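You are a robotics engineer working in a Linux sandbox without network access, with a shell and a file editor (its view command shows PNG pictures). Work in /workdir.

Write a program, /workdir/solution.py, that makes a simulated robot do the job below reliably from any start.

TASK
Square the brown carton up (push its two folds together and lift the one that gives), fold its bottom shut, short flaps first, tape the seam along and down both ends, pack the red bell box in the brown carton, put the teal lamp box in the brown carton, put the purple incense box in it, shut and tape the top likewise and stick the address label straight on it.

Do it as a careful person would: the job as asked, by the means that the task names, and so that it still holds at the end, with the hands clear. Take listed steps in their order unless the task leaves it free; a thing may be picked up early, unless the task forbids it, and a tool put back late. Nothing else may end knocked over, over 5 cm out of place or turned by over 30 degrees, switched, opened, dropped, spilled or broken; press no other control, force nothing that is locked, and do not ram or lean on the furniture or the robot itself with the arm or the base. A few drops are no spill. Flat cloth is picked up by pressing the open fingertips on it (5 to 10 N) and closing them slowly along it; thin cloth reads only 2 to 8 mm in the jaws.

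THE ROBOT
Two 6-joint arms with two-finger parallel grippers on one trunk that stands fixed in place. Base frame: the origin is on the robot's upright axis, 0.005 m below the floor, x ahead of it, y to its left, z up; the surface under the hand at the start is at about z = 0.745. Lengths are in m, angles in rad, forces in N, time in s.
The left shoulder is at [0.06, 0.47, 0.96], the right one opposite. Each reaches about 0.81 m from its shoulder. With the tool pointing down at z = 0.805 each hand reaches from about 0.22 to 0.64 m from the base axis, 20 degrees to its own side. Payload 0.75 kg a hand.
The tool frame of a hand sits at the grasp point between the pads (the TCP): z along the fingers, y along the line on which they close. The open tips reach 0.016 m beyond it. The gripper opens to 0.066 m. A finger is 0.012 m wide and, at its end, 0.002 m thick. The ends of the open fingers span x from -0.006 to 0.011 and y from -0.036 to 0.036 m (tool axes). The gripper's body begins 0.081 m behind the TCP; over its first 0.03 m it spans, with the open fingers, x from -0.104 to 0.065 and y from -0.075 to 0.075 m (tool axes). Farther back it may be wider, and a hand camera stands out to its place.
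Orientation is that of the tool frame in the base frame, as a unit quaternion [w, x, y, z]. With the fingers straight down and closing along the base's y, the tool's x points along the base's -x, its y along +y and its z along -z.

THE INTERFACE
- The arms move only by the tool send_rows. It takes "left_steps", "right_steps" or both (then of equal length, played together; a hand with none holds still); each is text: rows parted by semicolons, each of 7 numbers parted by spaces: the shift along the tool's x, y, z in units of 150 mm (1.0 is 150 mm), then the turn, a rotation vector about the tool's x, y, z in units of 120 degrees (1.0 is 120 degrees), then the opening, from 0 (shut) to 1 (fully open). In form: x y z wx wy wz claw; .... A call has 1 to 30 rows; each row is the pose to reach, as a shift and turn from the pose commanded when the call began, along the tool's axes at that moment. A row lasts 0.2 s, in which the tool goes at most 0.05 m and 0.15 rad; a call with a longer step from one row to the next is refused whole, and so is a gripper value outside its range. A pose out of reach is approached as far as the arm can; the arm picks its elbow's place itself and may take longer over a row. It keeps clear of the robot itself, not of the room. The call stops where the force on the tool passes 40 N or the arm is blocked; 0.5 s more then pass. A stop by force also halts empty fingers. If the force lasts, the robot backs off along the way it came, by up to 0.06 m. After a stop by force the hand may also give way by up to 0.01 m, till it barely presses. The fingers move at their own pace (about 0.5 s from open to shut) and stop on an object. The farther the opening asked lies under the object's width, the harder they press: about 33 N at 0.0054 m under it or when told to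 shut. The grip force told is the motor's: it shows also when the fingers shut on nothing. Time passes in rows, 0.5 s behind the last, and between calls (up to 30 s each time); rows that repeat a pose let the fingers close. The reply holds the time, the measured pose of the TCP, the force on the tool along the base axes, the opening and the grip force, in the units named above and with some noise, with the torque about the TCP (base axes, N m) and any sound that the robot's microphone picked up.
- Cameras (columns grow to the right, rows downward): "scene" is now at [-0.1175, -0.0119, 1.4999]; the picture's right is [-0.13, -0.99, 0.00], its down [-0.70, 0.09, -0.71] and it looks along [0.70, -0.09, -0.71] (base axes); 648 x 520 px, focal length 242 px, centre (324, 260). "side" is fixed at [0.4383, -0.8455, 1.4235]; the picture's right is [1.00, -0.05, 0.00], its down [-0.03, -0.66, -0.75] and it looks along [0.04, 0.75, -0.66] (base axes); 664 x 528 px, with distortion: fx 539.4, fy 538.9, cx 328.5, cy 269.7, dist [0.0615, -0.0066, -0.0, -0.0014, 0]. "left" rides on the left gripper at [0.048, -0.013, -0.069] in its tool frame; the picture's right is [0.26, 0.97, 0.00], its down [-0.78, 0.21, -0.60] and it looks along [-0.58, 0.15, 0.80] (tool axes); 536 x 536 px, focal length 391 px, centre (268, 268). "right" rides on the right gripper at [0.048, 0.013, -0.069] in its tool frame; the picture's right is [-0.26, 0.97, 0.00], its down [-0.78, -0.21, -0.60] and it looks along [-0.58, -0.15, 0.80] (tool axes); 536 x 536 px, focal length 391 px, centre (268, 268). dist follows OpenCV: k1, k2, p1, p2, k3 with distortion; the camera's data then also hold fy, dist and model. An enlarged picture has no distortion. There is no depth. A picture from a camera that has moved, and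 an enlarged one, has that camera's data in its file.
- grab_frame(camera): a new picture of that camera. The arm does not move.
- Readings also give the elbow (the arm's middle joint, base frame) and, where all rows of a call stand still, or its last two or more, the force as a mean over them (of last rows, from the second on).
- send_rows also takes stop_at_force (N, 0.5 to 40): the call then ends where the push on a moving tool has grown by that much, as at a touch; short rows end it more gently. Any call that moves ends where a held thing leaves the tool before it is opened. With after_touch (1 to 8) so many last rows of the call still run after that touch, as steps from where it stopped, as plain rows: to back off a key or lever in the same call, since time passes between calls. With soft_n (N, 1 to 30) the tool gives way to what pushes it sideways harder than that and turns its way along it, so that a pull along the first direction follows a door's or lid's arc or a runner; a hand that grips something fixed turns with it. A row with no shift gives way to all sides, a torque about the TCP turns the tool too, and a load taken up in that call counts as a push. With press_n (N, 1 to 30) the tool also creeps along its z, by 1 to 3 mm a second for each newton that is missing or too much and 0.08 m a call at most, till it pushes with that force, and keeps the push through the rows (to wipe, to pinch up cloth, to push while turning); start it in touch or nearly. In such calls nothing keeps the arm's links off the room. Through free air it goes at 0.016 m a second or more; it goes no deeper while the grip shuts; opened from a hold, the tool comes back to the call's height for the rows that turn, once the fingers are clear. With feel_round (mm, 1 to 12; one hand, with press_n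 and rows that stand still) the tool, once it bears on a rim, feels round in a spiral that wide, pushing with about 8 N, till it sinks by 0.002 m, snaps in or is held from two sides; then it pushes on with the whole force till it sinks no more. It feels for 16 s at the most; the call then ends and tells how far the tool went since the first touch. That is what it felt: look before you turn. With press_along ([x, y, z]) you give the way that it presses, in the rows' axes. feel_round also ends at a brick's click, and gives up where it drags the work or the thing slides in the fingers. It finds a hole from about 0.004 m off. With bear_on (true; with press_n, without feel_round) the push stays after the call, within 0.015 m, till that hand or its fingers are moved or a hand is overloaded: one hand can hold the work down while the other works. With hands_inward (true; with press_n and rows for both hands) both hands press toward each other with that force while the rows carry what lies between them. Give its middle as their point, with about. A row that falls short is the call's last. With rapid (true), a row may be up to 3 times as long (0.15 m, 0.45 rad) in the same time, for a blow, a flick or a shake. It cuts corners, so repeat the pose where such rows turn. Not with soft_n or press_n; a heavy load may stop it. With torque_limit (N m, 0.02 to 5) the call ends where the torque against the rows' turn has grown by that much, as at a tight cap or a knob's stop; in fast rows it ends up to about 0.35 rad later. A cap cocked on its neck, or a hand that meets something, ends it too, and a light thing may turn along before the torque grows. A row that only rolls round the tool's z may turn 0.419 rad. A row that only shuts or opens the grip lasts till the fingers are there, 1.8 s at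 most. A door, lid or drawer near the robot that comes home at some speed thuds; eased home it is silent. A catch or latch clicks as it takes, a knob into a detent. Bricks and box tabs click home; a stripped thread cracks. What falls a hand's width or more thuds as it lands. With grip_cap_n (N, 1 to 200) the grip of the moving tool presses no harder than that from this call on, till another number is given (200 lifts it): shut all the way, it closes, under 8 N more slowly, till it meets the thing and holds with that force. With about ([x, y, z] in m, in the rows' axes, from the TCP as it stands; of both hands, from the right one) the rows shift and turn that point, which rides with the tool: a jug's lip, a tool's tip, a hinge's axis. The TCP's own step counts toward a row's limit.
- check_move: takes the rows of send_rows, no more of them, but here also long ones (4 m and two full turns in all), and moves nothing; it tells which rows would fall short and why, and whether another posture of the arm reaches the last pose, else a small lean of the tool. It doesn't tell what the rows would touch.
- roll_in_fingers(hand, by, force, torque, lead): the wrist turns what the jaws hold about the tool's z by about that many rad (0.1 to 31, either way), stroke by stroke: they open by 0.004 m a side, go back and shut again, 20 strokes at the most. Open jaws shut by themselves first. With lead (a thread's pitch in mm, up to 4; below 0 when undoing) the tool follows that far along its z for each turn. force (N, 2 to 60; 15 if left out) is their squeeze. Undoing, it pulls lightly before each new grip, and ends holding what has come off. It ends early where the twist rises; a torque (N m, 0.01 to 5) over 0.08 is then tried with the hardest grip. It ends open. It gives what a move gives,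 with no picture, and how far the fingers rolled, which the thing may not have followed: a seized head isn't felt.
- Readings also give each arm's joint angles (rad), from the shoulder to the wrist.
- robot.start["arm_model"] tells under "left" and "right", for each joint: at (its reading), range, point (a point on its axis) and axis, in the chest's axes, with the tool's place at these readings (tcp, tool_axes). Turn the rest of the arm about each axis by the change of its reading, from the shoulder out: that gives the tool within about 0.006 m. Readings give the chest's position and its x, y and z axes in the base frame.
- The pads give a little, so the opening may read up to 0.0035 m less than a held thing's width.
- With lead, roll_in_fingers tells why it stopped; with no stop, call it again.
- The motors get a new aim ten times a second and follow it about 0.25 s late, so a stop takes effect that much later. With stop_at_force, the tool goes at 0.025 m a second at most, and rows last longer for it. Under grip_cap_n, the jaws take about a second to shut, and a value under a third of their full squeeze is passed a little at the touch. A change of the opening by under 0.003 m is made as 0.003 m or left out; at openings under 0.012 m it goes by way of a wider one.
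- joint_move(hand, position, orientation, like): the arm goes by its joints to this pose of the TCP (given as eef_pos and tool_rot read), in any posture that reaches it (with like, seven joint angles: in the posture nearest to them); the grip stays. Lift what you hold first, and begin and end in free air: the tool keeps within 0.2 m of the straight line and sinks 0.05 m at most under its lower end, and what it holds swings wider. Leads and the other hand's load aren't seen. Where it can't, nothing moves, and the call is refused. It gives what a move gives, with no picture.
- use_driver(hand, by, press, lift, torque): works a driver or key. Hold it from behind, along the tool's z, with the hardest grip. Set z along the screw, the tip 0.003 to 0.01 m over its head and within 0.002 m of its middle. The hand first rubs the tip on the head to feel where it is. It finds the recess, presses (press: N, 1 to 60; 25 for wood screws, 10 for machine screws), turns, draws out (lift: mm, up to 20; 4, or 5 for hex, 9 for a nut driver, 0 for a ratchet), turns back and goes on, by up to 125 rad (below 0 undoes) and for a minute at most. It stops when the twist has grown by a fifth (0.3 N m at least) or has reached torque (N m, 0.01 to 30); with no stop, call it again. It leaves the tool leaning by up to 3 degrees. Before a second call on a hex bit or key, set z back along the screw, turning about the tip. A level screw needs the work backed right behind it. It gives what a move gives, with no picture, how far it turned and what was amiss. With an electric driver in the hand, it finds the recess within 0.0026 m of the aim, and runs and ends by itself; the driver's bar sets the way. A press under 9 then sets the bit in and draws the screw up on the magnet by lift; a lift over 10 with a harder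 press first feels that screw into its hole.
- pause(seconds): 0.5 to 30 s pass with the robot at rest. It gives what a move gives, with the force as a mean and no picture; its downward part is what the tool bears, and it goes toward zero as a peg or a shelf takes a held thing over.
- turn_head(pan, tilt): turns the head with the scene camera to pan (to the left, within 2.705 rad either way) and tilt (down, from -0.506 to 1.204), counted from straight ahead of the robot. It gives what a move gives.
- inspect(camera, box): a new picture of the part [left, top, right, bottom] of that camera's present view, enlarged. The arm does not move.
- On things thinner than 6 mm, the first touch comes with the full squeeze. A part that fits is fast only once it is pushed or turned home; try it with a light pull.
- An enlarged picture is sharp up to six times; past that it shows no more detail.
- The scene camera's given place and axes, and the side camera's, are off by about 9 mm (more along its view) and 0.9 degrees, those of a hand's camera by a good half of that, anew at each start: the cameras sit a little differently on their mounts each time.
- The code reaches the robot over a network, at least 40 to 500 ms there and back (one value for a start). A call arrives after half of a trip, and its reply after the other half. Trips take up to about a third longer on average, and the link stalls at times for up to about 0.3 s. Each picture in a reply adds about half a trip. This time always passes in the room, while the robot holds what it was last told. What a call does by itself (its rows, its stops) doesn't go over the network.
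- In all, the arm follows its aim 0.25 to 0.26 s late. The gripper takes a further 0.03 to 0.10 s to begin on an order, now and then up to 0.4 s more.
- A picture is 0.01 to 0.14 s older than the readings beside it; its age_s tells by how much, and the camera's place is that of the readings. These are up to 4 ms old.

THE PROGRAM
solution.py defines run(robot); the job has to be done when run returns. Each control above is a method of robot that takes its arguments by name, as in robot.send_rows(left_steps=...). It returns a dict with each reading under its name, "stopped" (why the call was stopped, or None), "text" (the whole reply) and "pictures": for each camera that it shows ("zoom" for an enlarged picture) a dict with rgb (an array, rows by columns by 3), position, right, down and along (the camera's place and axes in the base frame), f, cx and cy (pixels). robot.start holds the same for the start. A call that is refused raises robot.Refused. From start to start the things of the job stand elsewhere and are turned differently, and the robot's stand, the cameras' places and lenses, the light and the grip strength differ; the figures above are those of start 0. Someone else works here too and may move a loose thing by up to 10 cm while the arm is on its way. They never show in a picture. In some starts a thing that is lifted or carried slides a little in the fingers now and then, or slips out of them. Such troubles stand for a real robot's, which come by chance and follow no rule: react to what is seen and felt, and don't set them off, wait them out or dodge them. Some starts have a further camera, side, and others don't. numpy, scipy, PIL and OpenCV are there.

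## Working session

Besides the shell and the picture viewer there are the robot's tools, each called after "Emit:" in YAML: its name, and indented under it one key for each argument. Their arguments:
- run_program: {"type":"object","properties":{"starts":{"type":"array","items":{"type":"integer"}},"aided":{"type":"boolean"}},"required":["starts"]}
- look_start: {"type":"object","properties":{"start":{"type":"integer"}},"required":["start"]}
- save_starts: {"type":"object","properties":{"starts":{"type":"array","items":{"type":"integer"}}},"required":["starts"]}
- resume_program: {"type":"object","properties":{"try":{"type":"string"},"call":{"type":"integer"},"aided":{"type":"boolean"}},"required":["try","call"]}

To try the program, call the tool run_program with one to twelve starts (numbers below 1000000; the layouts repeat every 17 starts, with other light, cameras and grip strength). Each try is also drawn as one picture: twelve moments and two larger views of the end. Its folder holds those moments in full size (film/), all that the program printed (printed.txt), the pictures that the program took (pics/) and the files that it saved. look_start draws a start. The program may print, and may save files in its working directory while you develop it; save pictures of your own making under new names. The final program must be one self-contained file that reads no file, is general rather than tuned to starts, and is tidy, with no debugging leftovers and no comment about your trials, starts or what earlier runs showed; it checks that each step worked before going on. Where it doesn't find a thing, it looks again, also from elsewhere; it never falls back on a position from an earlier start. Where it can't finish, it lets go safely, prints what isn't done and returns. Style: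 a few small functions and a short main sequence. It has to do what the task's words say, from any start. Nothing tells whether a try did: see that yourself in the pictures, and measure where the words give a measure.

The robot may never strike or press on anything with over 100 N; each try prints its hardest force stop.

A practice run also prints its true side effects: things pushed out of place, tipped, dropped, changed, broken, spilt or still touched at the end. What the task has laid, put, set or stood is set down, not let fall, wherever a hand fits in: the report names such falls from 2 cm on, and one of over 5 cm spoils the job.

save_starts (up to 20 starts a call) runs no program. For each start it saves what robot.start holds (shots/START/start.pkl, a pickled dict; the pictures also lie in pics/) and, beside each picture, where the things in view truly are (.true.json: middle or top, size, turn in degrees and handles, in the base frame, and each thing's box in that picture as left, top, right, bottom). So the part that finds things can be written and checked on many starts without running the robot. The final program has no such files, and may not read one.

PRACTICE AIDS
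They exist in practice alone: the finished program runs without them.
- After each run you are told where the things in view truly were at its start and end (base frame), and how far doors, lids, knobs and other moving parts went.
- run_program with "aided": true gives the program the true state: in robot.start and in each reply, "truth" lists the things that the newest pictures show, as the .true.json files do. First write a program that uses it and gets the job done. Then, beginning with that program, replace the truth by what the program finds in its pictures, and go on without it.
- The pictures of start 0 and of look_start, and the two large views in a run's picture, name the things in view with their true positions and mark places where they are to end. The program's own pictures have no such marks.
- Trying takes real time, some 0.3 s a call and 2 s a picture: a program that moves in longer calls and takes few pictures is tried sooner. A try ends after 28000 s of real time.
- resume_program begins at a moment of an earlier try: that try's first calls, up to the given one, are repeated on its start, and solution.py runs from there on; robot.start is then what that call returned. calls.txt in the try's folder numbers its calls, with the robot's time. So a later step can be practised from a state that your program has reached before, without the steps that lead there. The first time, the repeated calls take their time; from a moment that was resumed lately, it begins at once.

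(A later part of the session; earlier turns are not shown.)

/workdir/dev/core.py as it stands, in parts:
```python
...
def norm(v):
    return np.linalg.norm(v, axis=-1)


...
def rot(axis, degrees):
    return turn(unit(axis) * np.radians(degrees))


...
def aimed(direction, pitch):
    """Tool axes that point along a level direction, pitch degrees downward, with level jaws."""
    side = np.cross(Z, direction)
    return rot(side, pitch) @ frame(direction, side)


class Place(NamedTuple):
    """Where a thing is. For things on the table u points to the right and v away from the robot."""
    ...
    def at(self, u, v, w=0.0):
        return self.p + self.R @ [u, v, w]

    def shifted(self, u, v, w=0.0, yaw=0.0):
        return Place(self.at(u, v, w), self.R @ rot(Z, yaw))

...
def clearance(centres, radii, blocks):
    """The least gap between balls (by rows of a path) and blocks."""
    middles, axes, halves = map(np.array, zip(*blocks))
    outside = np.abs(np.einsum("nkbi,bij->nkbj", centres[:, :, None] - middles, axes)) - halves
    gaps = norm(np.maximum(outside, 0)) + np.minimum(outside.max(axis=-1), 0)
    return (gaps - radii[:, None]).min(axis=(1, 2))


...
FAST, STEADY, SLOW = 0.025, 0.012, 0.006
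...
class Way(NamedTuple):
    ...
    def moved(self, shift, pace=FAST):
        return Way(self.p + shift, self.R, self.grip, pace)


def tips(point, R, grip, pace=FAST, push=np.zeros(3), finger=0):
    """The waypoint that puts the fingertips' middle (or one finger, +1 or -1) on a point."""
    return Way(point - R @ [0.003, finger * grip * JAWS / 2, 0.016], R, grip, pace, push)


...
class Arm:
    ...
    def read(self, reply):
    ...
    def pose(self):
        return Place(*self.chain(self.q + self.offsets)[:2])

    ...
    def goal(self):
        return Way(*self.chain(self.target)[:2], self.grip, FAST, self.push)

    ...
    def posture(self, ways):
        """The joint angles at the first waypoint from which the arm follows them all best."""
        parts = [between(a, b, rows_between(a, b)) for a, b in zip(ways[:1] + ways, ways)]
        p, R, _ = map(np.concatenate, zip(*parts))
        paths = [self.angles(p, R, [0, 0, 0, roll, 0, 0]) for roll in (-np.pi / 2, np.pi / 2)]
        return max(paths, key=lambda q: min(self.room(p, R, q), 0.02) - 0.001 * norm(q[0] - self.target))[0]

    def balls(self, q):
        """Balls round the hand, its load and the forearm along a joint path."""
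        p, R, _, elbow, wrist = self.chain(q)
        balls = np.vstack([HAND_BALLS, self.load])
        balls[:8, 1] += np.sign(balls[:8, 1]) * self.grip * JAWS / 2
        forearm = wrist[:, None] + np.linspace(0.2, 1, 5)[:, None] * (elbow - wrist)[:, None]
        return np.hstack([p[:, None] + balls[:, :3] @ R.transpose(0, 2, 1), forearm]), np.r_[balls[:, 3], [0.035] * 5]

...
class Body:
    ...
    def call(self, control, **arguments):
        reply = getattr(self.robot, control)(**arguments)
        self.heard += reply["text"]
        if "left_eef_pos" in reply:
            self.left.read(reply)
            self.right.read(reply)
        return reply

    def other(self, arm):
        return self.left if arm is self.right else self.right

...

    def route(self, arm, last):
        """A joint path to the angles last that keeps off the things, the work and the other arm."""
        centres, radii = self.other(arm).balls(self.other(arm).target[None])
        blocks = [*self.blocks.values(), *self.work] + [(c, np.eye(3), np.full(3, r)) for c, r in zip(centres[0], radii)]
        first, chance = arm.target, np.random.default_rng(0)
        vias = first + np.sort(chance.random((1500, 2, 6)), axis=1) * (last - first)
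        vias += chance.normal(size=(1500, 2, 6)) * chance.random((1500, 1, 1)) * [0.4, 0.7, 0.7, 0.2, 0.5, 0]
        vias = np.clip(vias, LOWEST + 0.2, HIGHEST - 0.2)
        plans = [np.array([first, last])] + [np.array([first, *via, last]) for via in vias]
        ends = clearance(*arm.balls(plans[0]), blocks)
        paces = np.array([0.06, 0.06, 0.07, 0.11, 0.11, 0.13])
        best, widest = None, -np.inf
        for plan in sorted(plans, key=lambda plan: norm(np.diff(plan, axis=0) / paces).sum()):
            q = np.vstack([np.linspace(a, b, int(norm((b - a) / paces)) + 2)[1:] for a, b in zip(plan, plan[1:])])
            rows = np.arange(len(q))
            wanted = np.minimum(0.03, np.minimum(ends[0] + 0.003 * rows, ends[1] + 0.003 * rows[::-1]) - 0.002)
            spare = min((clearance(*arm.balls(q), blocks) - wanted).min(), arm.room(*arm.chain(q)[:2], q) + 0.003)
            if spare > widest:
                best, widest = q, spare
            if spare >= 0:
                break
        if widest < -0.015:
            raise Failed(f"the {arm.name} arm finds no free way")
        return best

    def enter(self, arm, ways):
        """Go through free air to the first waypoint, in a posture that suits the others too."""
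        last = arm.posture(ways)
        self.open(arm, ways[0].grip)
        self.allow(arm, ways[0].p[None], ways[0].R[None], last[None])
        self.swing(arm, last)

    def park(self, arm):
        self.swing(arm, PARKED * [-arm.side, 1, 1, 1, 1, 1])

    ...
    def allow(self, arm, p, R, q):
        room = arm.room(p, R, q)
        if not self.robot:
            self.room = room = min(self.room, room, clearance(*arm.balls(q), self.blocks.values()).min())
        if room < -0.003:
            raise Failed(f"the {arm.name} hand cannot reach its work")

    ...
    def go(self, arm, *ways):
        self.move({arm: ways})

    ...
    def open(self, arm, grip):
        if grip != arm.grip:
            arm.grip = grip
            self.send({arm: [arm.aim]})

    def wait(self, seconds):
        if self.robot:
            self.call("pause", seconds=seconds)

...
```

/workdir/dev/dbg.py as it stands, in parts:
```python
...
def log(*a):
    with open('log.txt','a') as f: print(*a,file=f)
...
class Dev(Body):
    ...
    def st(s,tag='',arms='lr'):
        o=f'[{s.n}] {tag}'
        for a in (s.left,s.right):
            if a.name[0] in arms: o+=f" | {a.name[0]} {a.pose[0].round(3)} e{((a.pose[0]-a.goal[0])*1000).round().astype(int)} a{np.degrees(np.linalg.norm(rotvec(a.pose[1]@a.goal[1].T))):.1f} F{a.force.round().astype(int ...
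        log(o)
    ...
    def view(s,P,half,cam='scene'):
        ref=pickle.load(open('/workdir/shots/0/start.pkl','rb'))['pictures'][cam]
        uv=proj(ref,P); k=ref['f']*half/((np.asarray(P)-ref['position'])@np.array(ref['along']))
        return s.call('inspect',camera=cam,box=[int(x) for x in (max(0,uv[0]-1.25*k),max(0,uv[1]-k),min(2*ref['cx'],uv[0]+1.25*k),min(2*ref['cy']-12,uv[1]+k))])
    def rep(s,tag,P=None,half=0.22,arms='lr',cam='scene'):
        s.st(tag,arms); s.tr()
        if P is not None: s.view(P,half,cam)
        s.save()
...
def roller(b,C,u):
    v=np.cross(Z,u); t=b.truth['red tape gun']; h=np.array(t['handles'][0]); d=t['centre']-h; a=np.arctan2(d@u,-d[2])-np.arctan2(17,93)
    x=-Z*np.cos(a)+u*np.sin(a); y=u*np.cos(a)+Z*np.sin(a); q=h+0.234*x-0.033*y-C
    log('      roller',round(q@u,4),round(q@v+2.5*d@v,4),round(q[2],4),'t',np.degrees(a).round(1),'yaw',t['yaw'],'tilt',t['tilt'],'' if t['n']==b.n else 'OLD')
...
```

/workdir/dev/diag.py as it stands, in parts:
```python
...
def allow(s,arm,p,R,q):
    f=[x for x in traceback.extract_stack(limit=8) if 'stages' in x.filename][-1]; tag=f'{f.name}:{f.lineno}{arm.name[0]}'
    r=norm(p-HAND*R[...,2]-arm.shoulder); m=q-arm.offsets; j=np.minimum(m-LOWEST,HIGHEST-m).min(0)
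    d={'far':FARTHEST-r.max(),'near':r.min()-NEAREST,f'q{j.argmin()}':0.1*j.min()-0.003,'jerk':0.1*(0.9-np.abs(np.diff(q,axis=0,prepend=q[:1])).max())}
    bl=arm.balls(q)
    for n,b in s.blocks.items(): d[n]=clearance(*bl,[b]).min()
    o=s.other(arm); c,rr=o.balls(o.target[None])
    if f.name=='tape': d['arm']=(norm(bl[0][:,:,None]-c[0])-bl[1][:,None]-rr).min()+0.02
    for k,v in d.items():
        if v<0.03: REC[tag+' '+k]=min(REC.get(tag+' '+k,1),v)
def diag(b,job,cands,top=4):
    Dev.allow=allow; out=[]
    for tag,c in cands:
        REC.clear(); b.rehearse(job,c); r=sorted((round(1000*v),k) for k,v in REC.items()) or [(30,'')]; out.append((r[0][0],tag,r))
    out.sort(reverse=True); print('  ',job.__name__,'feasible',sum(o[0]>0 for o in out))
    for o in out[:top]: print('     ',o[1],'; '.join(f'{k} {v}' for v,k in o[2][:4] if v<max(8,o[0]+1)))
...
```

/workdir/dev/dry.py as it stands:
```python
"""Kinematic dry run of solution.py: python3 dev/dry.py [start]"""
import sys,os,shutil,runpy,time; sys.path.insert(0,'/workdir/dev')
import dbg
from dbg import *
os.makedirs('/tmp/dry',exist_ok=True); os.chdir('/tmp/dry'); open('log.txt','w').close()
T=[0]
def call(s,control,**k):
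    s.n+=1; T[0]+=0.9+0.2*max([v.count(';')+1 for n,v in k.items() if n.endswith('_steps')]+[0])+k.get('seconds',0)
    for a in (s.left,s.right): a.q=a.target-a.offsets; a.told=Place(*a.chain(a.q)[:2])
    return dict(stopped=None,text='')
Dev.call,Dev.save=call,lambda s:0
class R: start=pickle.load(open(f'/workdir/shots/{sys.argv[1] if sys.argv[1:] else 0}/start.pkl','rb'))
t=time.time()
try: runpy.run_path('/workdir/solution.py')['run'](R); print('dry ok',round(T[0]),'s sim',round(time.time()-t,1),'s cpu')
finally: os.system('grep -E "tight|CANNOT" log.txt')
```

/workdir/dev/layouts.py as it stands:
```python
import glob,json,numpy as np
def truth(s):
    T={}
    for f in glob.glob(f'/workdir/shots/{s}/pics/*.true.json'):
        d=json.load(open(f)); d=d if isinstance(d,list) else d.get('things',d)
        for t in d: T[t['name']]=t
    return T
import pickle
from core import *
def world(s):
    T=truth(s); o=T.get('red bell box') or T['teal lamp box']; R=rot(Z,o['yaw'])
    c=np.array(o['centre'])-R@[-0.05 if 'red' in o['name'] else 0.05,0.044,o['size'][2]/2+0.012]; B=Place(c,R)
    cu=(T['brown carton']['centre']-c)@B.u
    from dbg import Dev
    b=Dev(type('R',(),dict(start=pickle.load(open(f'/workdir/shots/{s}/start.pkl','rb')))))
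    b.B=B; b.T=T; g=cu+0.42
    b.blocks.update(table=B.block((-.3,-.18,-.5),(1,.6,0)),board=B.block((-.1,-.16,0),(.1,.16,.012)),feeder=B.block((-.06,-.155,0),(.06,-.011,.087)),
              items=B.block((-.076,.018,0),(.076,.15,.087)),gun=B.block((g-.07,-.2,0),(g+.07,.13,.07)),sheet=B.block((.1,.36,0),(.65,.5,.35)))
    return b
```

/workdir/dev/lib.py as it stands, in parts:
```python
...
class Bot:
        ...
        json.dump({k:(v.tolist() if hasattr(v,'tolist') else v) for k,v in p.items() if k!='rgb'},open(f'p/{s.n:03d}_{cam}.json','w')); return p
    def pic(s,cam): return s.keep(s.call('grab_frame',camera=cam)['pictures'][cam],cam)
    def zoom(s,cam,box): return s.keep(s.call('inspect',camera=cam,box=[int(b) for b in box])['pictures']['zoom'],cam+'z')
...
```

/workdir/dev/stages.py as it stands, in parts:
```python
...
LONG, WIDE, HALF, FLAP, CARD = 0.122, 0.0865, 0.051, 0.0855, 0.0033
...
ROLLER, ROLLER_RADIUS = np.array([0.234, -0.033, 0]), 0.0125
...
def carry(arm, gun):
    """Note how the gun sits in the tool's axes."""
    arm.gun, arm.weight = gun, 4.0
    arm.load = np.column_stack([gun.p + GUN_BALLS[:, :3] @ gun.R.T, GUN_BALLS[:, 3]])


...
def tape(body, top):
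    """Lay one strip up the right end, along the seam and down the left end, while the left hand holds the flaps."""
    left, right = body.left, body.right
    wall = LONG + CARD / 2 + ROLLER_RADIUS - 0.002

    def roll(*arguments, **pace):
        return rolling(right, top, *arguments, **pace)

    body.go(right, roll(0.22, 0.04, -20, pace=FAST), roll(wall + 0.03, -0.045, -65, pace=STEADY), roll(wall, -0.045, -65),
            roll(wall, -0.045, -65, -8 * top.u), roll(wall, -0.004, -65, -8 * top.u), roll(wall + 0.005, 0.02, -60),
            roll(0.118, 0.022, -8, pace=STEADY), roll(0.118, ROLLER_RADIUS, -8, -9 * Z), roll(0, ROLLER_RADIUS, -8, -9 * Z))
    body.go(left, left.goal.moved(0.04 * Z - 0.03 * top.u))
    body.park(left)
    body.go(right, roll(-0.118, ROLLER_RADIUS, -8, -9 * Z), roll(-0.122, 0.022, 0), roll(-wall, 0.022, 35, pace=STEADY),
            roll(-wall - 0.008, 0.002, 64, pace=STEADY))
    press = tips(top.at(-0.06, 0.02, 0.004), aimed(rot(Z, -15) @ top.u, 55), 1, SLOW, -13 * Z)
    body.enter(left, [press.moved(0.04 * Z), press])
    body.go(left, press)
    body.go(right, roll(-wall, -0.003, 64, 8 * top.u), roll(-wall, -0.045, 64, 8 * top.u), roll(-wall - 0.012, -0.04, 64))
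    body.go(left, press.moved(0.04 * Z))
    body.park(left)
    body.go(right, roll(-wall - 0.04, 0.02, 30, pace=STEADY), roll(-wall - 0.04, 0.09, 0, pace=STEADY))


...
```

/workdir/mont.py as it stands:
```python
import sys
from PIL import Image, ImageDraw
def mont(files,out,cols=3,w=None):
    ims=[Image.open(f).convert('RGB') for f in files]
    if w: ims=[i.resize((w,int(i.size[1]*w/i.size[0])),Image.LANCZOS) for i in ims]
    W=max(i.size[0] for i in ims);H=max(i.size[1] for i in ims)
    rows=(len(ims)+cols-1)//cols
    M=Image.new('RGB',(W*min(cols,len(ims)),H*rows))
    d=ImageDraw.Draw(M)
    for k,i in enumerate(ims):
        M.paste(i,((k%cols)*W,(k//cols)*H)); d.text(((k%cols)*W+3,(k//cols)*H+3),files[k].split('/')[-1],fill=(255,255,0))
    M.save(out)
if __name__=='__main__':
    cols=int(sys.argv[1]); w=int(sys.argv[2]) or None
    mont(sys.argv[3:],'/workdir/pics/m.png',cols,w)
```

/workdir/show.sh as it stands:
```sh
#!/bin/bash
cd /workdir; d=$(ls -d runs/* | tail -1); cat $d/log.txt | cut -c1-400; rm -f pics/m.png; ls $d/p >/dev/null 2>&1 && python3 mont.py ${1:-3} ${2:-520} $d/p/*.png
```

```bash
cd /workdir; cat > solution.py <<'E'
import sys; sys.path.insert(0,'/workdir/dev')
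from dbg import *
from stages import *
def run(robot):
    b=Dev(robot,('058_start0',350)); l,r=b.left,b.right; T=0.745; B=b.B; V=np.array([0.33,-0.03,0.85])
    carry(r,r.gun)
    top=Place(np.array([0.383,-0.172,0.849]),rot(Z,-64)); wall=LONG+CARD/2+ROLLER_RADIUS-0.002
    press = tips(top.at(-0.07, 0.068, 0.004), aimed(rot(Z, -35) @ top.u, 38) @ rot(Z, -30), 0, SLOW, -13 * Z)
    b.enter(l, [press.moved(0.04 * Z+0.02*top.v), press]); b.go(l, press); b.rep('press')
    for z,sweep in ((-.006,[(70,v,0) for v in (-.036,-.032,-.028,-.024,-.02,-.016,-.008)]),(-.026,[(t,-.008,0) for t in (59,60.5,62,64,66,70)]),(-.045,[(68,-.008,y) for y in (-16,-12,-9,-6,-3,0)])):
        for t,v,y in sweep:
            P=top.shifted(-wall,v,0,y).shifted(wall,0); roll=partial(rolling,r,P)
            b.heard=''; b.go(r,roll(-wall-0.012,z,t),roll(-wall-0.008,z,t),roll(-wall,z,t,8*top.u),roll(-wall,z-0.006,t,8*top.u,0.003)); roller(b,top.p,top.u)
            b.go(r,roll(-wall-0.012,z,t))
            if 'rip' in b.heard.replace('grip',''): break
    b.go(l,l.goal.moved(0.04*Z+0.02*top.v)); b.park(l)
    b.go(r,roll(-wall - 0.04, 0.02, 30, pace=STEADY), roll(-wall - 0.04, 0.09, 0, pace=STEADY),roll(0,0.12,0,pace=FAST)); b.rep('end',V,0.15)
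E
python3 dev/dry.py | tail -1
```

```text
dry ok 117 s sim 0.2 s cpu
```

Emit:
resume_program:
  try: "058_start0"
  call: 350
  aided: true

```text
start 0: the program ran to its end; ended at 1014 s after 30 calls; force stops 0; side effects: order gun is still touched; picture: runs/062_start0/film.png
truly, at the start (base frame, m): brown carton middle [0.411, -0.132, 0.747], turned -82.0 degrees; red bell box middle [0.431, 0.189, 0.794], turned -82.0 degrees; brown carton inside top [0.367, -0.138, 0.833], turned -82.0 degrees; teal lamp box middle [0.445, 0.09, 0.787], turned -82.0 degrees; purple incense box middle [0.522, 0.151, 0.775], turned -82.0 degrees; address label middle [0.3, 0.12, 0.832], turned -82.0 degrees; label feeder middle [0.325, 0.124, 0.794], turned -82.0 degrees; order board middle [0.394, 0.133, 0.751], turned -82.0 degrees; brown carton back bottom flap middle [0.342, -0.313, 0.756], turned to 0.0 degrees (shut 90.0, open 0.0); brown carton front bottom flap middle [0.318, -0.145, 0.747], turned to 0.0 degrees (shut 90.0, open 0.0); brown carton back wall middle [0.435, -0.3, 0.756], turned to 178.0 degrees (shut 90.0, open 0.0); brown carton left bottom flap middle [0.317, -0.11, 0.753], turned to 0.0 degrees (shut 90.0, open 0.0); brown carton left wall middle [0.406, -0.097, 0.753], turned to 2.0 degrees (shut 90.0, open 0.0); brown carton right bottom flap middle [0.351, -0.348, 0.75], turned to -0.0 degrees (shut 90.0, open 0.0); brown carton right wall middle [0.44, -0.335, 0.75], turned to 2.0 degrees (shut 90.0, open 0.0); brown carton left top flap middle [0.495, -0.085, 0.753], turned to 0.0 degrees (shut 90.0, open 0.0)
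truly, at the end (base frame, m): brown carton middle [0.46, -0.132, 0.797], turned -64.0 degrees; red bell box middle [0.437, 0.152, 0.794], turned -82.0 degrees; address label middle [0.3, 0.12, 0.832], turned -82.0 degrees; red tape gun middle [0.349, -0.233, 1.118], turned 88.0 degrees; brown carton back top flap middle [0.345, -0.194, 0.848], turned to 90.2 degrees (shut 90.0, open 0.0); brown carton right top flap middle [0.415, -0.244, 0.844], turned to 90.0 degrees (shut 90.0, open 0.0); brown carton front top flap middle [0.421, -0.151, 0.848], turned to 90.3 degrees (shut 90.0, open 0.0); brown carton left top flap middle [0.35, -0.101, 0.843], turned to 91.3 degrees (shut 90.0, open 0.0); brown carton back wall middle [0.306, -0.213, 0.797], turned to 92.2 degrees (shut 90.0, open 0.0); brown carton right wall middle [0.435, -0.282, 0.797], turned to 87.8 degrees (shut 90.0, open 0.0); brown carton left wall middle [0.33, -0.063, 0.797], turned to 87.8 degrees (shut 90.0, open 0.0)
truly, parts that move: brown carton back bottom flap turns from 90 (shut) to 0 (open) degrees: 0 at the start, 0 to 0 on the way, 0 at the end; brown carton front bottom flap turns from 90 (shut) to 0 (open) degrees: 0 at the start, 0 to 0 on the way, 0 at the end; brown carton back wall turns from 90 (shut) to 0 (open) degrees: 178 at the start, 92.2 to 178 on the way, 92.2 at the end; brown carton left bottom flap turns from 90 (shut) to 0 (open) degrees: 0 at the start, 0 to 0 on the way, 0 at the end; brown carton left wall turns from 90 (shut) to 0 (open) degrees: 2 at the start, 2 to 87.8 on the way, 87.8 at the end; brown carton right bottom flap turns from 90 (shut) to 0 (open) degrees: -0 at the start, -0 to -0 on the way, -0 at the end; brown carton right wall turns from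 90 (shut) to 0 (open) degrees: 2 at the start, 2 to 87.8 on the way, 87.8 at the end; brown carton left top flap turns from 90 (shut) to 0 (open) degrees: 0 at the start, 0 to 91.3 on the way, 91.3 at the end
```

```bash
cd /workdir; ./show.sh 1 640 | grep -v tight
```

```text
[354] press | l [ 0.422 -0.066  0.868] e[5 3 3] a1.2 F[12 -6 24] w0.0 r0.54 | r [0.244 0.106 0.98 ] e[ 0  4 10] a1.9 F[  0 -15   0] w21.8 r0.46
      carton [0.46, -0.132, 0.797] yaw-64.0 tilt90 btf=90 ftf=90 ltf=91 lw=88 rtf=90 rw=88 
      roller -0.1351 -0.0252 -0.0104 t 66.3 yaw -63.0 tilt 91 
      roller -0.1361 -0.0221 -0.0116 t 65.6 yaw -63.0 tilt 91 
      roller -0.1353 -0.0185 -0.0106 t 66.2 yaw -63.0 tilt 91 
      roller -0.1357 -0.0145 -0.0126 t 65.6 yaw -62.0 tilt 91 
      roller -0.1358 -0.01 -0.0116 t 65.6 yaw -63.0 tilt 91 
      roller -0.1363 -0.0064 -0.0136 t 65.6 yaw -63.0 tilt 91 
      roller -0.1363 0.0025 -0.0116 t 65.6 yaw -63.0 tilt 91 
      roller -0.138 0.0002 -0.0326 t 54.2 yaw -63.0 tilt 91 
[371] send_rows: None ['heard: rip']
      roller -0.1364 0.0009 -0.0319 t 56.1 yaw -63.0 tilt 91 
[373] send_rows: None ['heard: rip, snap, rip']
      roller -0.1335 -0.0113 -0.0554 t 61.9 yaw -81.0 tilt 91 
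[378] send_rows: None ['heard: snap']
[379] end | l [0.466 0.389 1.157] e[0 1 0] a0.3 F[12 -3  6] w0.0 r0.46 | r [ 0.337 -0.218  1.179] e[-5  2  8] a0.7 F[ 3 12 -4] w21.8 r0.30
      carton [0.46, -0.132, 0.797] yaw-64.0 tilt90 btf=90 ftf=90 ltf=91 lw=88 rtf=90 rw=88 
```

```bash
cd /workdir; python3 mont.py 2 700 runs/061_start0/p/364_scene.png runs/062_start0/p/*.png
```

```text
(no output)
```

View /workdir/pics/m.png

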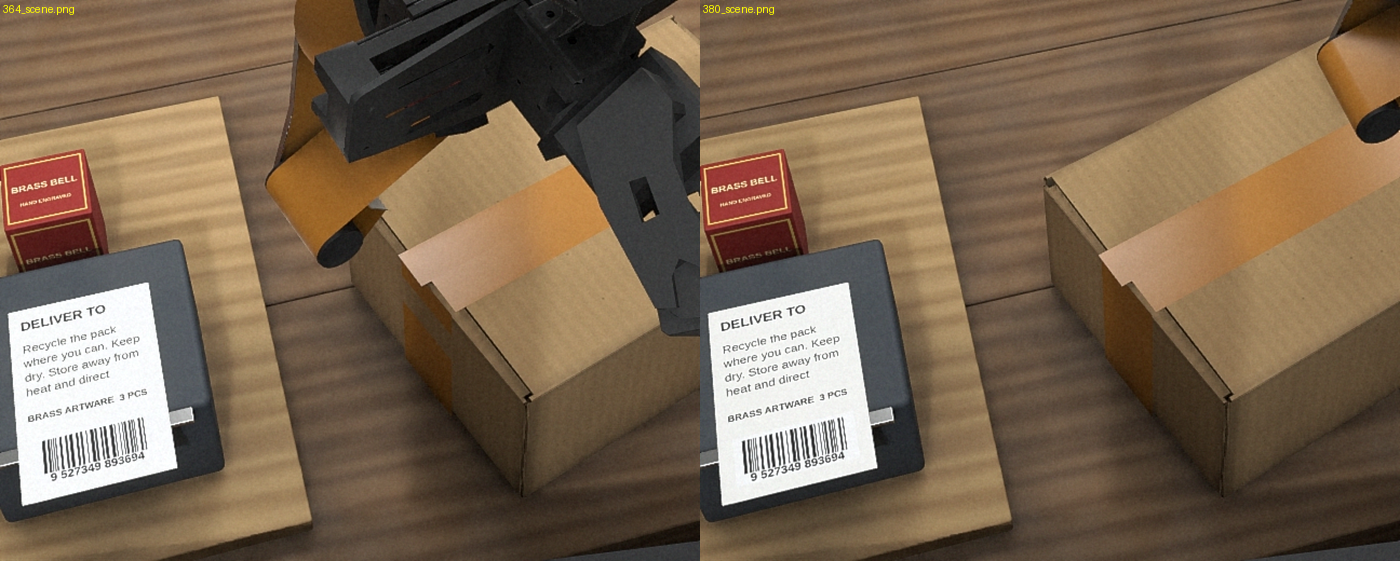

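```bash
cd /workdir
python3 - <<'E'
s=open('dev/core.py').read()
s=s.replace('''        centres, radii = self.other(arm).balls(self.other(arm).target[None])
        blocks = [*self.blocks.values(), *self.work] + [(c, np.eye(3), np.full(3, r)) for c, r in zip(centres[0], radii)]
''','')
s=s.replace("ends = clearance(*arm.balls(plans[0]), blocks)","ends = self.gaps(arm, plans[0], self.work)").replace("(clearance(*arm.balls(q), blocks) - wanted)","(self.gaps(arm, q, self.work) - wanted)")
s=s.replace("clearance(*arm.balls(q), self.blocks.values()).min())","self.gaps(arm, q).min())")
s=s.replace('''    def route(self, arm, last):''','''    def gaps(self, arm, q, work=()):
        """How far an arm stays from the things and from the other arm along a joint path."""
        centres, radii = arm.balls(q)
        others, sizes = self.other(arm).balls(self.other(arm).target[None])
        apart = norm(centres[:, :, None] - others) - radii[:, None] - sizes
        return np.minimum(apart.min(axis=(1, 2)), clearance(centres, radii, [*self.blocks.values(), *work]))

    def route(self, arm, last):''')
open('dev/core.py','w').write(s)
s=open('dev/stages.py').read()
s=s.replace("tips(top.at(-0.06, 0.02, 0.004), aimed(rot(Z, -15) @ top.u, 55), 1, SLOW, -13 * Z)","tips(top.at(-0.07, 0.068, 0.004), aimed(rot(Z, -35) @ top.u, 38) @ rot(Z, -30), 0, SLOW, -13 * Z)")
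s=s.replace(", 64",", 66").replace("press.moved(0.04 * Z)","press.moved(0.04 * Z + 0.01 * top.v)")
open('dev/stages.py','w').write(s)
s=open('dev/diag.py').read()
s=s.replace("if f.name=='tape': d['arm']=(norm(bl[0][:,:,None]-c[0])-bl[1][:,None]-rr).min()+0.02","d['arm']=(norm(bl[0][:,:,None]-c[0])-bl[1][:,None]-rr).min()")
open('dev/diag.py','w').write(s)
E
cat > solution.py <<'E'
import sys; sys.path.insert(0,'/workdir/dev')
from dbg import *
from stages import *
def run(robot):
    b=Dev(robot,('059_start0',380)); l,r=b.left,b.right; B=b.B; V=B.at(0,-0.12,0.1)
    def rep(tag,cam='scene'):
        b.st(tag,'l'); b.view(V,0.1,cam); t=b.truth['address label']; log('    ',{k:v for k,v in t.items() if k not in('name','box')})
    R=aimed(B.v,50)@rot(Z,90); P=B.at(0,-0.139,0.087)
    for R in (aimed(B.v,50)@rot(Z,90),aimed(B.v,50)@rot(Z,-90)):
        g=tips(P,R,0.3,SLOW); log(l.posture([g]),l.posture([tips(np.array([.36,-.08,.86]),rot(Z,-72)@R,0)]))
    R=aimed(B.v,50)@rot(Z,90); g=tips(P,R,0.3,SLOW)
    b.enter(l,[g.moved(-0.06*R[:,2]),g]); b.call('grab_frame',camera='left'); b.go(l,g); rep('at','side'); b.call('grab_frame',camera='left')
    b.open(l,0); rep('shut','side')
    b.go(l,l.goal.moved(0.02*Z,0.004)); rep('up2','side')
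    b.go(l,l.goal.moved(0.03*Z+0.01*B.v,0.004)); rep('up5','side')
    b.go(l,l.goal.moved(0.03*Z+0.015*B.v,0.004)); rep('up8','side')
    b.go(l,l.goal.moved(0.05*Z+0.02*B.v,0.004)); V=V+0.04*Z+0.03*B.v; rep('up13','side'); b.call('grab_frame',camera='left')
E
python3 dev/dry.py | tail; head -3 /tmp/dry/log.txt
```

```text
dry ok 31 s sim 0.1 s cpu
[-1.415   0.4062  1.9619  0.8833  0.982  -0.5735] [-1.0646  0.6248  1.4429 -0.0913  0.3779  1.6958]
[-1.4147  0.3923  1.9873  0.8894  0.9746  2.5575] [-1.0524  0.6258  1.4409 -0.1122  0.3799 -1.417 ]
[385] at | l [0.247 0.109 0.844] e[0 0 0] a0.0 F[6 0 0] w65.9 r0.38
```

Emit:
resume_program:
  try: "059_start0"
  call: 380
  aided: true

```text
start 0: the program ran to its end; ended at 1043 s after 18 calls; force stops 0; side effects: order label is still touched; picture: runs/063_start0/film.png
truly, at the start (base frame, m): brown carton middle [0.411, -0.132, 0.747], turned -82.0 degrees; red bell box middle [0.431, 0.189, 0.794], turned -82.0 degrees; brown carton inside top [0.367, -0.138, 0.833], turned -82.0 degrees; teal lamp box middle [0.445, 0.09, 0.787], turned -82.0 degrees; purple incense box middle [0.522, 0.151, 0.775], turned -82.0 degrees; address label middle [0.3, 0.12, 0.832], turned -82.0 degrees; label feeder middle [0.325, 0.124, 0.794], turned -82.0 degrees; order board middle [0.394, 0.133, 0.751], turned -82.0 degrees; brown carton back bottom flap middle [0.342, -0.313, 0.756], turned to 0.0 degrees (shut 90.0, open 0.0); brown carton front bottom flap middle [0.318, -0.145, 0.747], turned to 0.0 degrees (shut 90.0, open 0.0); brown carton back wall middle [0.435, -0.3, 0.756], turned to 178.0 degrees (shut 90.0, open 0.0); brown carton left bottom flap middle [0.317, -0.11, 0.753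], turned to 0.0 degrees (shut 90.0, open 0.0); brown carton left wall middle [0.406, -0.097, 0.753], turned to 2.0 degrees (shut 90.0, open 0.0); brown carton right bottom flap middle [0.351, -0.348, 0.75], turned to -0.0 degrees (shut 90.0, open 0.0); brown carton right wall middle [0.44, -0.335, 0.75], turned to 2.0 degrees (shut 90.0, open 0.0); brown carton left top flap middle [0.495, -0.085, 0.753], turned to 0.0 degrees (shut 90.0, open 0.0)
truly, at the end (base frame, m): brown carton middle [0.461, -0.135, 0.797], turned -64.0 degrees; red bell box middle [0.437, 0.152, 0.794], turned -82.0 degrees; address label middle [0.325, 0.124, 0.923], turned -82.0 degrees; label feeder middle [0.326, 0.124, 0.794], turned -82.0 degrees; order board middle [0.394, 0.133, 0.751], turned -82.0 degrees; brown carton left wall middle [0.331, -0.066, 0.797], turned to 87.8 degrees (shut 90.0, open 0.0); brown carton left top flap middle [0.351, -0.104, 0.843], turned to 91.3 degrees (shut 90.0, open 0.0); brown carton front top flap middle [0.422, -0.154, 0.848], turned to 90.3 degrees (shut 90.0, open 0.0); brown carton back top flap middle [0.346, -0.197, 0.848], turned to 90.3 degrees (shut 90.0, open 0.0); brown carton right top flap middle [0.417, -0.247, 0.844], turned to 90.0 degrees (shut 90.0, open 0.0); brown carton back wall middle [0.307, -0.216, 0.797], turned to 92.2 degrees (shut 90.0, open 0.0); brown carton right wall middle [0.437, -0.285, 0.797], turned to 87.8 degrees (shut 90.0, open 0.0); red tape gun middle [0.463, -0.558, 0.786], turned 8.0 degrees; tape gun board middle [0.49, -0.55, 0.751], turned -82.0 degrees
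truly, parts that move: brown carton back bottom flap turns from 90 (shut) to 0 (open) degrees: 0 at the start, 0 to 0 on the way, 0 at the end; brown carton front bottom flap turns from 90 (shut) to 0 (open) degrees: 0 at the start, 0 to 90 on the way, 90 at the end; brown carton back wall turns from 90 (shut) to 0 (open) degrees: 178 at the start, 92.2 to 178 on the way, 92.2 at the end; brown carton left bottom flap turns from 90 (shut) to 0 (open) degrees: 0 at the start, 0 to 89.7 on the way, 89.7 at the end; brown carton left wall turns from 90 (shut) to 0 (open) degrees: 2 at the start, 2 to 87.8 on the way, 87.8 at the end; brown carton right bottom flap turns from 90 (shut) to 0 (open) degrees: -0 at the start, -0 to -0 on the way, -0 at the end; brown carton right wall turns from 90 (shut) to 0 (open) degrees: 2 at the start, 2 to 87.8 on the way, 87.8 at the end; brown carton left top flap turns from 90 (shut) to 0 (open) degrees: 0 at the start, 0 to 91.3 on the way, 91.3 at the end
```

```bash
cd /workdir; ./show.sh 4 420 | grep -v tight
```

```text
[-1.415   0.4062  1.9619  0.8833  0.982  -0.5735] [-1.0646  0.6248  1.4429 -0.0913  0.3779  1.6958]
[-1.4147  0.3923  1.9873  0.8894  0.9746  2.5575] [-1.0524  0.6258  1.4409 -0.1122  0.3799 -1.417 ]
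[385] at | l [0.247 0.11  0.844] e[ 0  1 -1] a0.0 F[-1 -2  5] w20.0 r0.38
     {'centre': [0.3, 0.12, 0.832], 'size': [0.076, 0.114, 0.0], 'yaw': -82.0, 'tilt': 0, 'foot_top_z': [0.831, 0.833], 'n': 386}
[388] shut | l [0.245 0.11  0.844] e[-1  0 -1] a0.2 F[-6  3 11] w10.7 r0.38
     {'centre': [0.3, 0.12, 0.833], 'size': [0.076, 0.114, 0.0], 'yaw': -82.0, 'tilt': 0, 'foot_top_z': [0.832, 0.835], 'n': 389}
[390] up2 | l [0.25  0.111 0.866] e[3 2 1] a0.6 F[ 2  2 -6] w0.0 r0.39
     {'centre': [0.302, 0.121, 0.847], 'size': [0.076, 0.114, 0.0], 'yaw': -81.0, 'tilt': 0, 'foot_top_z': [0.832, 0.862], 'n': 391}
[392] up5 | l [0.256 0.11  0.893] e[ 0  0 -1] a0.3 F[-1  1 -8] w0.0 r0.39
     {'centre': [0.306, 0.12, 0.861], 'size': [0.076, 0.114, 0.0], 'yaw': -82.0, 'tilt': 30, 'foot_top_z': [0.832, 0.889], 'n': 393}
[394] up8 | l [0.27  0.114 0.924] e[-1  2  0] a0.4 F[ 0  1 -8] w0.0 r0.40
     {'centre': [0.309, 0.123, 0.876], 'size': [0.076, 0.114, 0.0], 'yaw': -82.0, 'tilt': 52, 'foot_top_z': [0.832, 0.92], 'n': 395}
[396] up13 | l [0.291 0.116 0.975] e[0 1 1] a0.2 F[ 0  0 -8] w0.0 r0.42
     {'centre': [0.325, 0.124, 0.923], 'size': [0.076, 0.114, 0.0], 'yaw': -82.0, 'tilt': 59, 'foot_top_z': [0.875, 0.971], 'n': 397}
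```

View /workdir/pics/m.png

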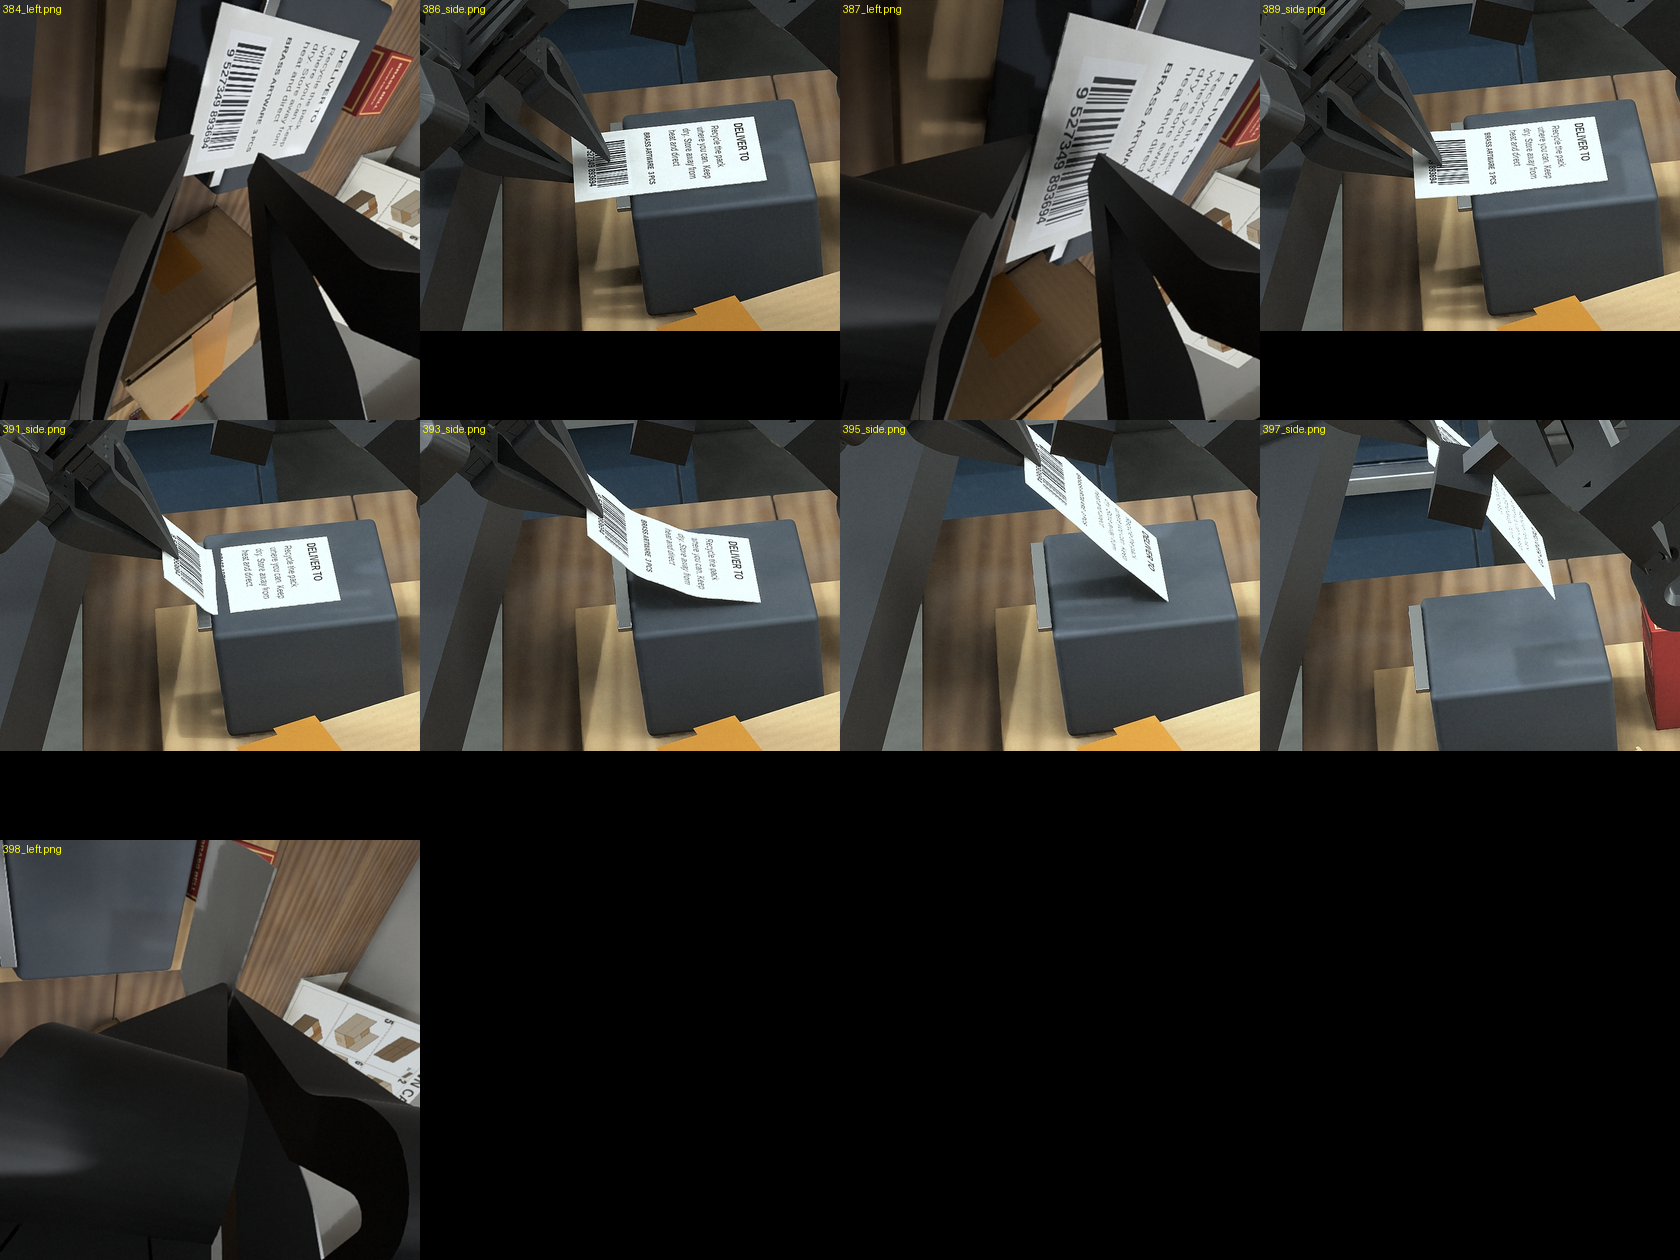

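```bash
cd /workdir; cat > solution.py <<'E'
import sys; sys.path.insert(0,'/workdir/dev')
from dbg import *
from stages import *
def run(robot):
    b=Dev(robot,('063_start0',396)); l,r=b.left,b.right; B=b.B
    top=Place(np.array([0.384,-0.1755,0.849]),rot(Z,-64)); L=top.shifted(0,-0.0433,0.001); V=L.p
    def rep(tag,cam='scene'):
        b.st(tag); b.view(V,0.1,cam); t=b.truth['address label']; log('    ',((t['centre']-L.p)@L.R*1000).round(),t['yaw'],t['tilt'],t['foot_top_z'],t['n']==b.n)
    R=aimed(top.u,32)@rot(Z,90)
    ws=[tips(L.at(-0.03,0,0.1),R,0),tips(L.at(-0.03,0,0.075),R,0,SLOW),tips(L.at(-0.045,0,0.035),R,0,SLOW),tips(L.at(-0.052,0,0.004),R,0,0.004)]
    b.go(l,l.goal.moved(0.02*Z),ws[0]); rep('over')
    b.go(l,*ws[1:3]); rep('half'); b.go(l,ws[3]); rep('down')
    W=aimed(-top.u,60); wipe=lambda u,f=6:tips(L.at(u,0),W,0,SLOW,-f*Z)
    b.enter(r,[wipe(.04).moved(0.05*Z),wipe(-0.06)]); b.go(r,wipe(0.042),wipe(-0.01)); rep('pressed')
    b.open(l,0.15); rep('open'); b.go(l,l.goal.moved(-0.03*top.u,0.004)); rep('back'); b.go(l,l.goal.moved(-0.03*top.u+0.06*Z)); 
    b.go(r,wipe(-0.058)); b.go(r,r.goal.moved(0.06*Z+0.1*top.u,STEADY)); rep('wiped'); b.wait(10); rep('later','side')
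E
python3 dev/dry.py | tail
```

```text
dry ok 49 s sim 0.1 s cpu
```

Emit:
resume_program:
  try: "063_start0"
  call: 396
  aided: true

```text
start 0: the program crashed; ended at 1063 s after 10 calls; force stops 1, the hardest at 43 N; side effects: order label is still touched; picture: runs/064_start0/film.png
truly, at the start (base frame, m): brown carton middle [0.411, -0.132, 0.747], turned -82.0 degrees; red bell box middle [0.431, 0.189, 0.794], turned -82.0 degrees; brown carton inside top [0.367, -0.138, 0.833], turned -82.0 degrees; teal lamp box middle [0.445, 0.09, 0.787], turned -82.0 degrees; purple incense box middle [0.522, 0.151, 0.775], turned -82.0 degrees; address label middle [0.3, 0.12, 0.832], turned -82.0 degrees; label feeder middle [0.325, 0.124, 0.794], turned -82.0 degrees; order board middle [0.394, 0.133, 0.751], turned -82.0 degrees; brown carton back bottom flap middle [0.342, -0.313, 0.756], turned to 0.0 degrees (shut 90.0, open 0.0); brown carton front bottom flap middle [0.318, -0.145, 0.747], turned to 0.0 degrees (shut 90.0, open 0.0); brown carton back wall middle [0.435, -0.3, 0.756], turned to 178.0 degrees (shut 90.0, open 0.0); brown carton left bottom flap middle [0.317, -0.11, 0.753], turned to 0.0 degrees (shut 90.0, open 0.0); brown carton left wall middle [0.406, -0.097, 0.753], turned to 2.0 degrees (shut 90.0, open 0.0); brown carton right bottom flap middle [0.351, -0.348, 0.75], turned to -0.0 degrees (shut 90.0, open 0.0); brown carton right wall middle [0.44, -0.335, 0.75], turned to 2.0 degrees (shut 90.0, open 0.0); brown carton left top flap middle [0.495, -0.085, 0.753], turned to 0.0 degrees (shut 90.0, open 0.0)
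truly, at the end (base frame, m): brown carton middle [0.46, -0.133, 0.797], turned -64.0 degrees; red bell box middle [0.437, 0.152, 0.794], turned -82.0 degrees; address label middle [0.343, -0.188, 0.859], turned -154.0 degrees; brown carton back top flap middle [0.345, -0.195, 0.848], turned to 90.3 degrees (shut 90.0, open 0.0); brown carton right top flap middle [0.416, -0.245, 0.844], turned to 90.0 degrees (shut 90.0, open 0.0); brown carton left top flap middle [0.35, -0.102, 0.843], turned to 91.3 degrees (shut 90.0, open 0.0); brown carton back wall middle [0.307, -0.214, 0.797], turned to 92.2 degrees (shut 90.0, open 0.0); brown carton front top flap middle [0.421, -0.152, 0.848], turned to 90.2 degrees (shut 90.0, open 0.0); brown carton left wall middle [0.33, -0.064, 0.797], turned to 87.8 degrees (shut 90.0, open 0.0); brown carton right wall middle [0.436, -0.283, 0.797], turned to 87.8 degrees (shut 90.0, open 0.0); label feeder middle [0.326, 0.124, 0.794], turned -82.0 degrees; order board middle [0.394, 0.133, 0.751], turned -82.0 degrees; red tape gun middle [0.463, -0.558, 0.786], turned 8.0 degrees; tape gun board middle [0.49, -0.55, 0.751], turned -82.0 degrees
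truly, parts that move: brown carton back bottom flap turns from 90 (shut) to 0 (open) degrees: 0 at the start, 0 to 0 on the way, 0 at the end; brown carton front bottom flap turns from 90 (shut) to 0 (open) degrees: 0 at the start, 0 to 0 on the way, 0 at the end; brown carton back wall turns from 90 (shut) to 0 (open) degrees: 178 at the start, 92.2 to 178 on the way, 92.2 at the end; brown carton left bottom flap turns from 90 (shut) to 0 (open) degrees: 0 at the start, 0 to 89.7 on the way, 89.7 at the end; brown carton left wall turns from 90 (shut) to 0 (open) degrees: 2 at the start, 2 to 87.8 on the way, 87.8 at the end; brown carton right bottom flap turns from 90 (shut) to 0 (open) degrees: -0 at the start, -0 to -0 on the way, -0 at the end; brown carton right wall turns from 90 (shut) to 0 (open) degrees: 2 at the start, 2 to 87.8 on the way, 87.8 at the end; brown carton left top flap turns from 90 (shut) to 0 (open) degrees: 0 at the start, 0 to 91.3 on the way, 91.3 at the end
Traceback (most recent call last):
  File "solution.py", line 14, in run
    b.enter(r,[wipe(.04).moved(0.05*Z),wipe(-0.06)]); b.go(r,wipe(0.042),wipe(-0.01)); rep('pressed')
                                                      ~~~~^^^^^^^^^^^^^^^^^^^^^^^^^^^
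  File "/workdir/dev/core.py", line 355, in go
    self.move({arm: ways})
    ~~~~~~~~~^^^^^^^^^^^^^
  File "/workdir/dev/core.py", line 352, in move
    self.follow(parts)
    ~~~~~~~~~~~^^^^^^^
  File "/workdir/dev/core.py", line 365, in follow
    self.send(commands)
    ~~~~~~~~~^^^^^^^^^^
  File "/workdir/dev/core.py", line 396, in send
    raise Failed("a hand was stopped on its way")
core.Failed: a hand was stopped on its way
```

```bash
cd /workdir; ./show.sh 4 420 | grep -v tight
```

```text
[397] over | l [ 0.323 -0.157  0.957] e[-1  0 -1] a0.4 F[-6 15  1] w0.0 r0.52 | r [ 0.465 -0.388  1.159] e[-1  0  2] a0.3 F[ 1 -1 -7] w52.5 r0.46
     [ 4.  0. 66.] -154.0 45 [0.878, 0.954] True
[399] half | l [ 0.316 -0.143  0.893] e[-1  0 -1] a0.7 F[ 0 -1  2] w0.0 r0.50 | r [ 0.465 -0.388  1.159] e[-1  0  2] a0.3 F[ 0 -1 -7] w52.5 r0.46
     [-2.  1. 20.] -154.0 20 [0.849, 0.89] True
[401] down | l [ 0.314 -0.138  0.872] e[ 0 -1  9] a1.2 F[1 1 6] w0.0 r0.49 | r [ 0.465 -0.388  1.159] e[-1  0  2] a0.3 F[ 0  0 -7] w52.5 r0.46
     [-6.  2.  9.] -153.0 0 [0.849, 0.869] True
[406] send_rows: stopped in row 16 (right hand): the force on the tool passed its limit at 43 N (the readings are from after the stop); the commanded pose is now the measured one []
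```

View /workdir/pics/m.png

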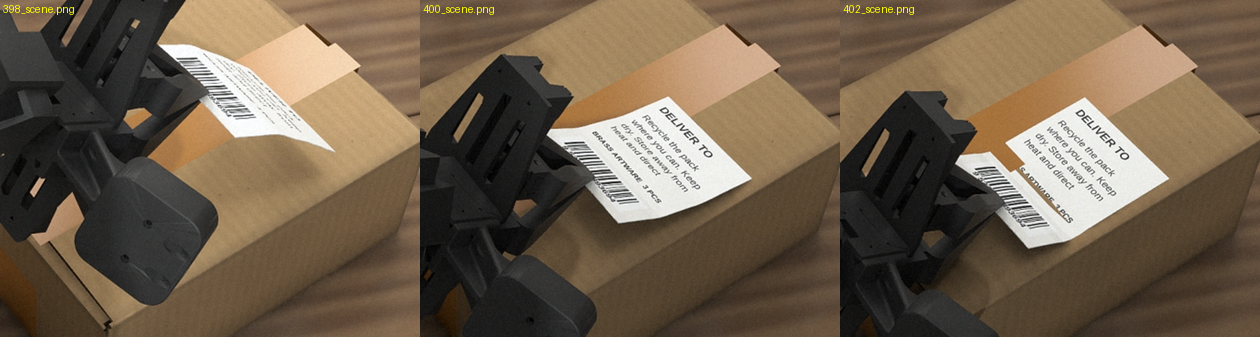

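```bash
cd /workdir; ls runs/064_start0 runs/064_start0/film; tail -4 runs/064_start0/calls.txt | cut -c1-300; python3 - <<'E'
import sys; sys.path.insert(0,'dev')
from dbg import *
S=pickle.load(open(f'runs/064_start0/states.pkl','rb'))
L=Place(np.array([0.384,-0.1755,0.849]),rot(Z,-64)).shifted(0,-0.0433,0.001)
for n in range(402,407):
    for k in ('left','right'):
        a=S[n][k]; print(n,k,((a.pose.at(.003,0,.016)-L.p)@L.R*1000).round(),a.force,a.q.round(2))
E
python3 mont.py 2 800 $(ls runs/064_start0/film/* | tail -2)
```

```text
runs/064_start0:
calls.txt
film
film.png
log.txt
p
pics
printed.txt
solution.py
states.pkl

runs/064_start0/film:
00_1017s.png
01_1017s.png
02_1017s.png
03_1017s.png
04_1017s.png
05_1017s.png
06_1063s.png
07_1063s.png
08_1063s.png
09_1063s.png
10_1063s.png
11_1063s.png
403 1053.9 s send_rows
404 1058.3 s send_rows
405 1059.3 s joint_move
406 1063.2 s send_rows
402 left [-51.  -0.  14.] [0.7 1.4 6. ] [-1.2   0.72  1.47  2.32  0.09 -0.72]
402 right [228.  30. 295.] [ 0.1 -0.5 -7.4] [ 0.23 -0.2   1.6  -0.07  1.08  0.01]
403 left [-50.  -0.  14.] [1.6 1.4 5.8] [-1.2   0.72  1.47  2.36  0.09 -0.76]
403 right [228.  30. 295.] [ 3.6  1.2 -0.5] [ 0.23 -0.2   1.6  -0.07  1.08  0.01]
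404 left [-50.  -0.  14.] [0.9 0.6 7. ] [-1.2   0.72  1.47  2.36  0.09 -0.76]
404 right [39. -1. 50.] [1.  0.1 4.1] [ 0.42  0.21  1.91  0.52  1.12 -1.89]
405 left [-50.  -0.  14.] [1.8 1.7 6.6] [-1.2   0.72  1.47  2.36  0.09 -0.76]
405 right [38. -2. 49.] [2.7 1.5 3.2] [ 0.42  0.21  1.91  0.53  1.12 -1.89]
406 left [-51.  -0.  14.] [ 1.  -0.9  0.2] [-1.2   0.72  1.47  2.39  0.1  -0.79]
406 right [41.  0.  4.] [ 0.7  1.2 -0.1] [ 0.43  0.28  1.97  0.53  0.97 -1.93]
```

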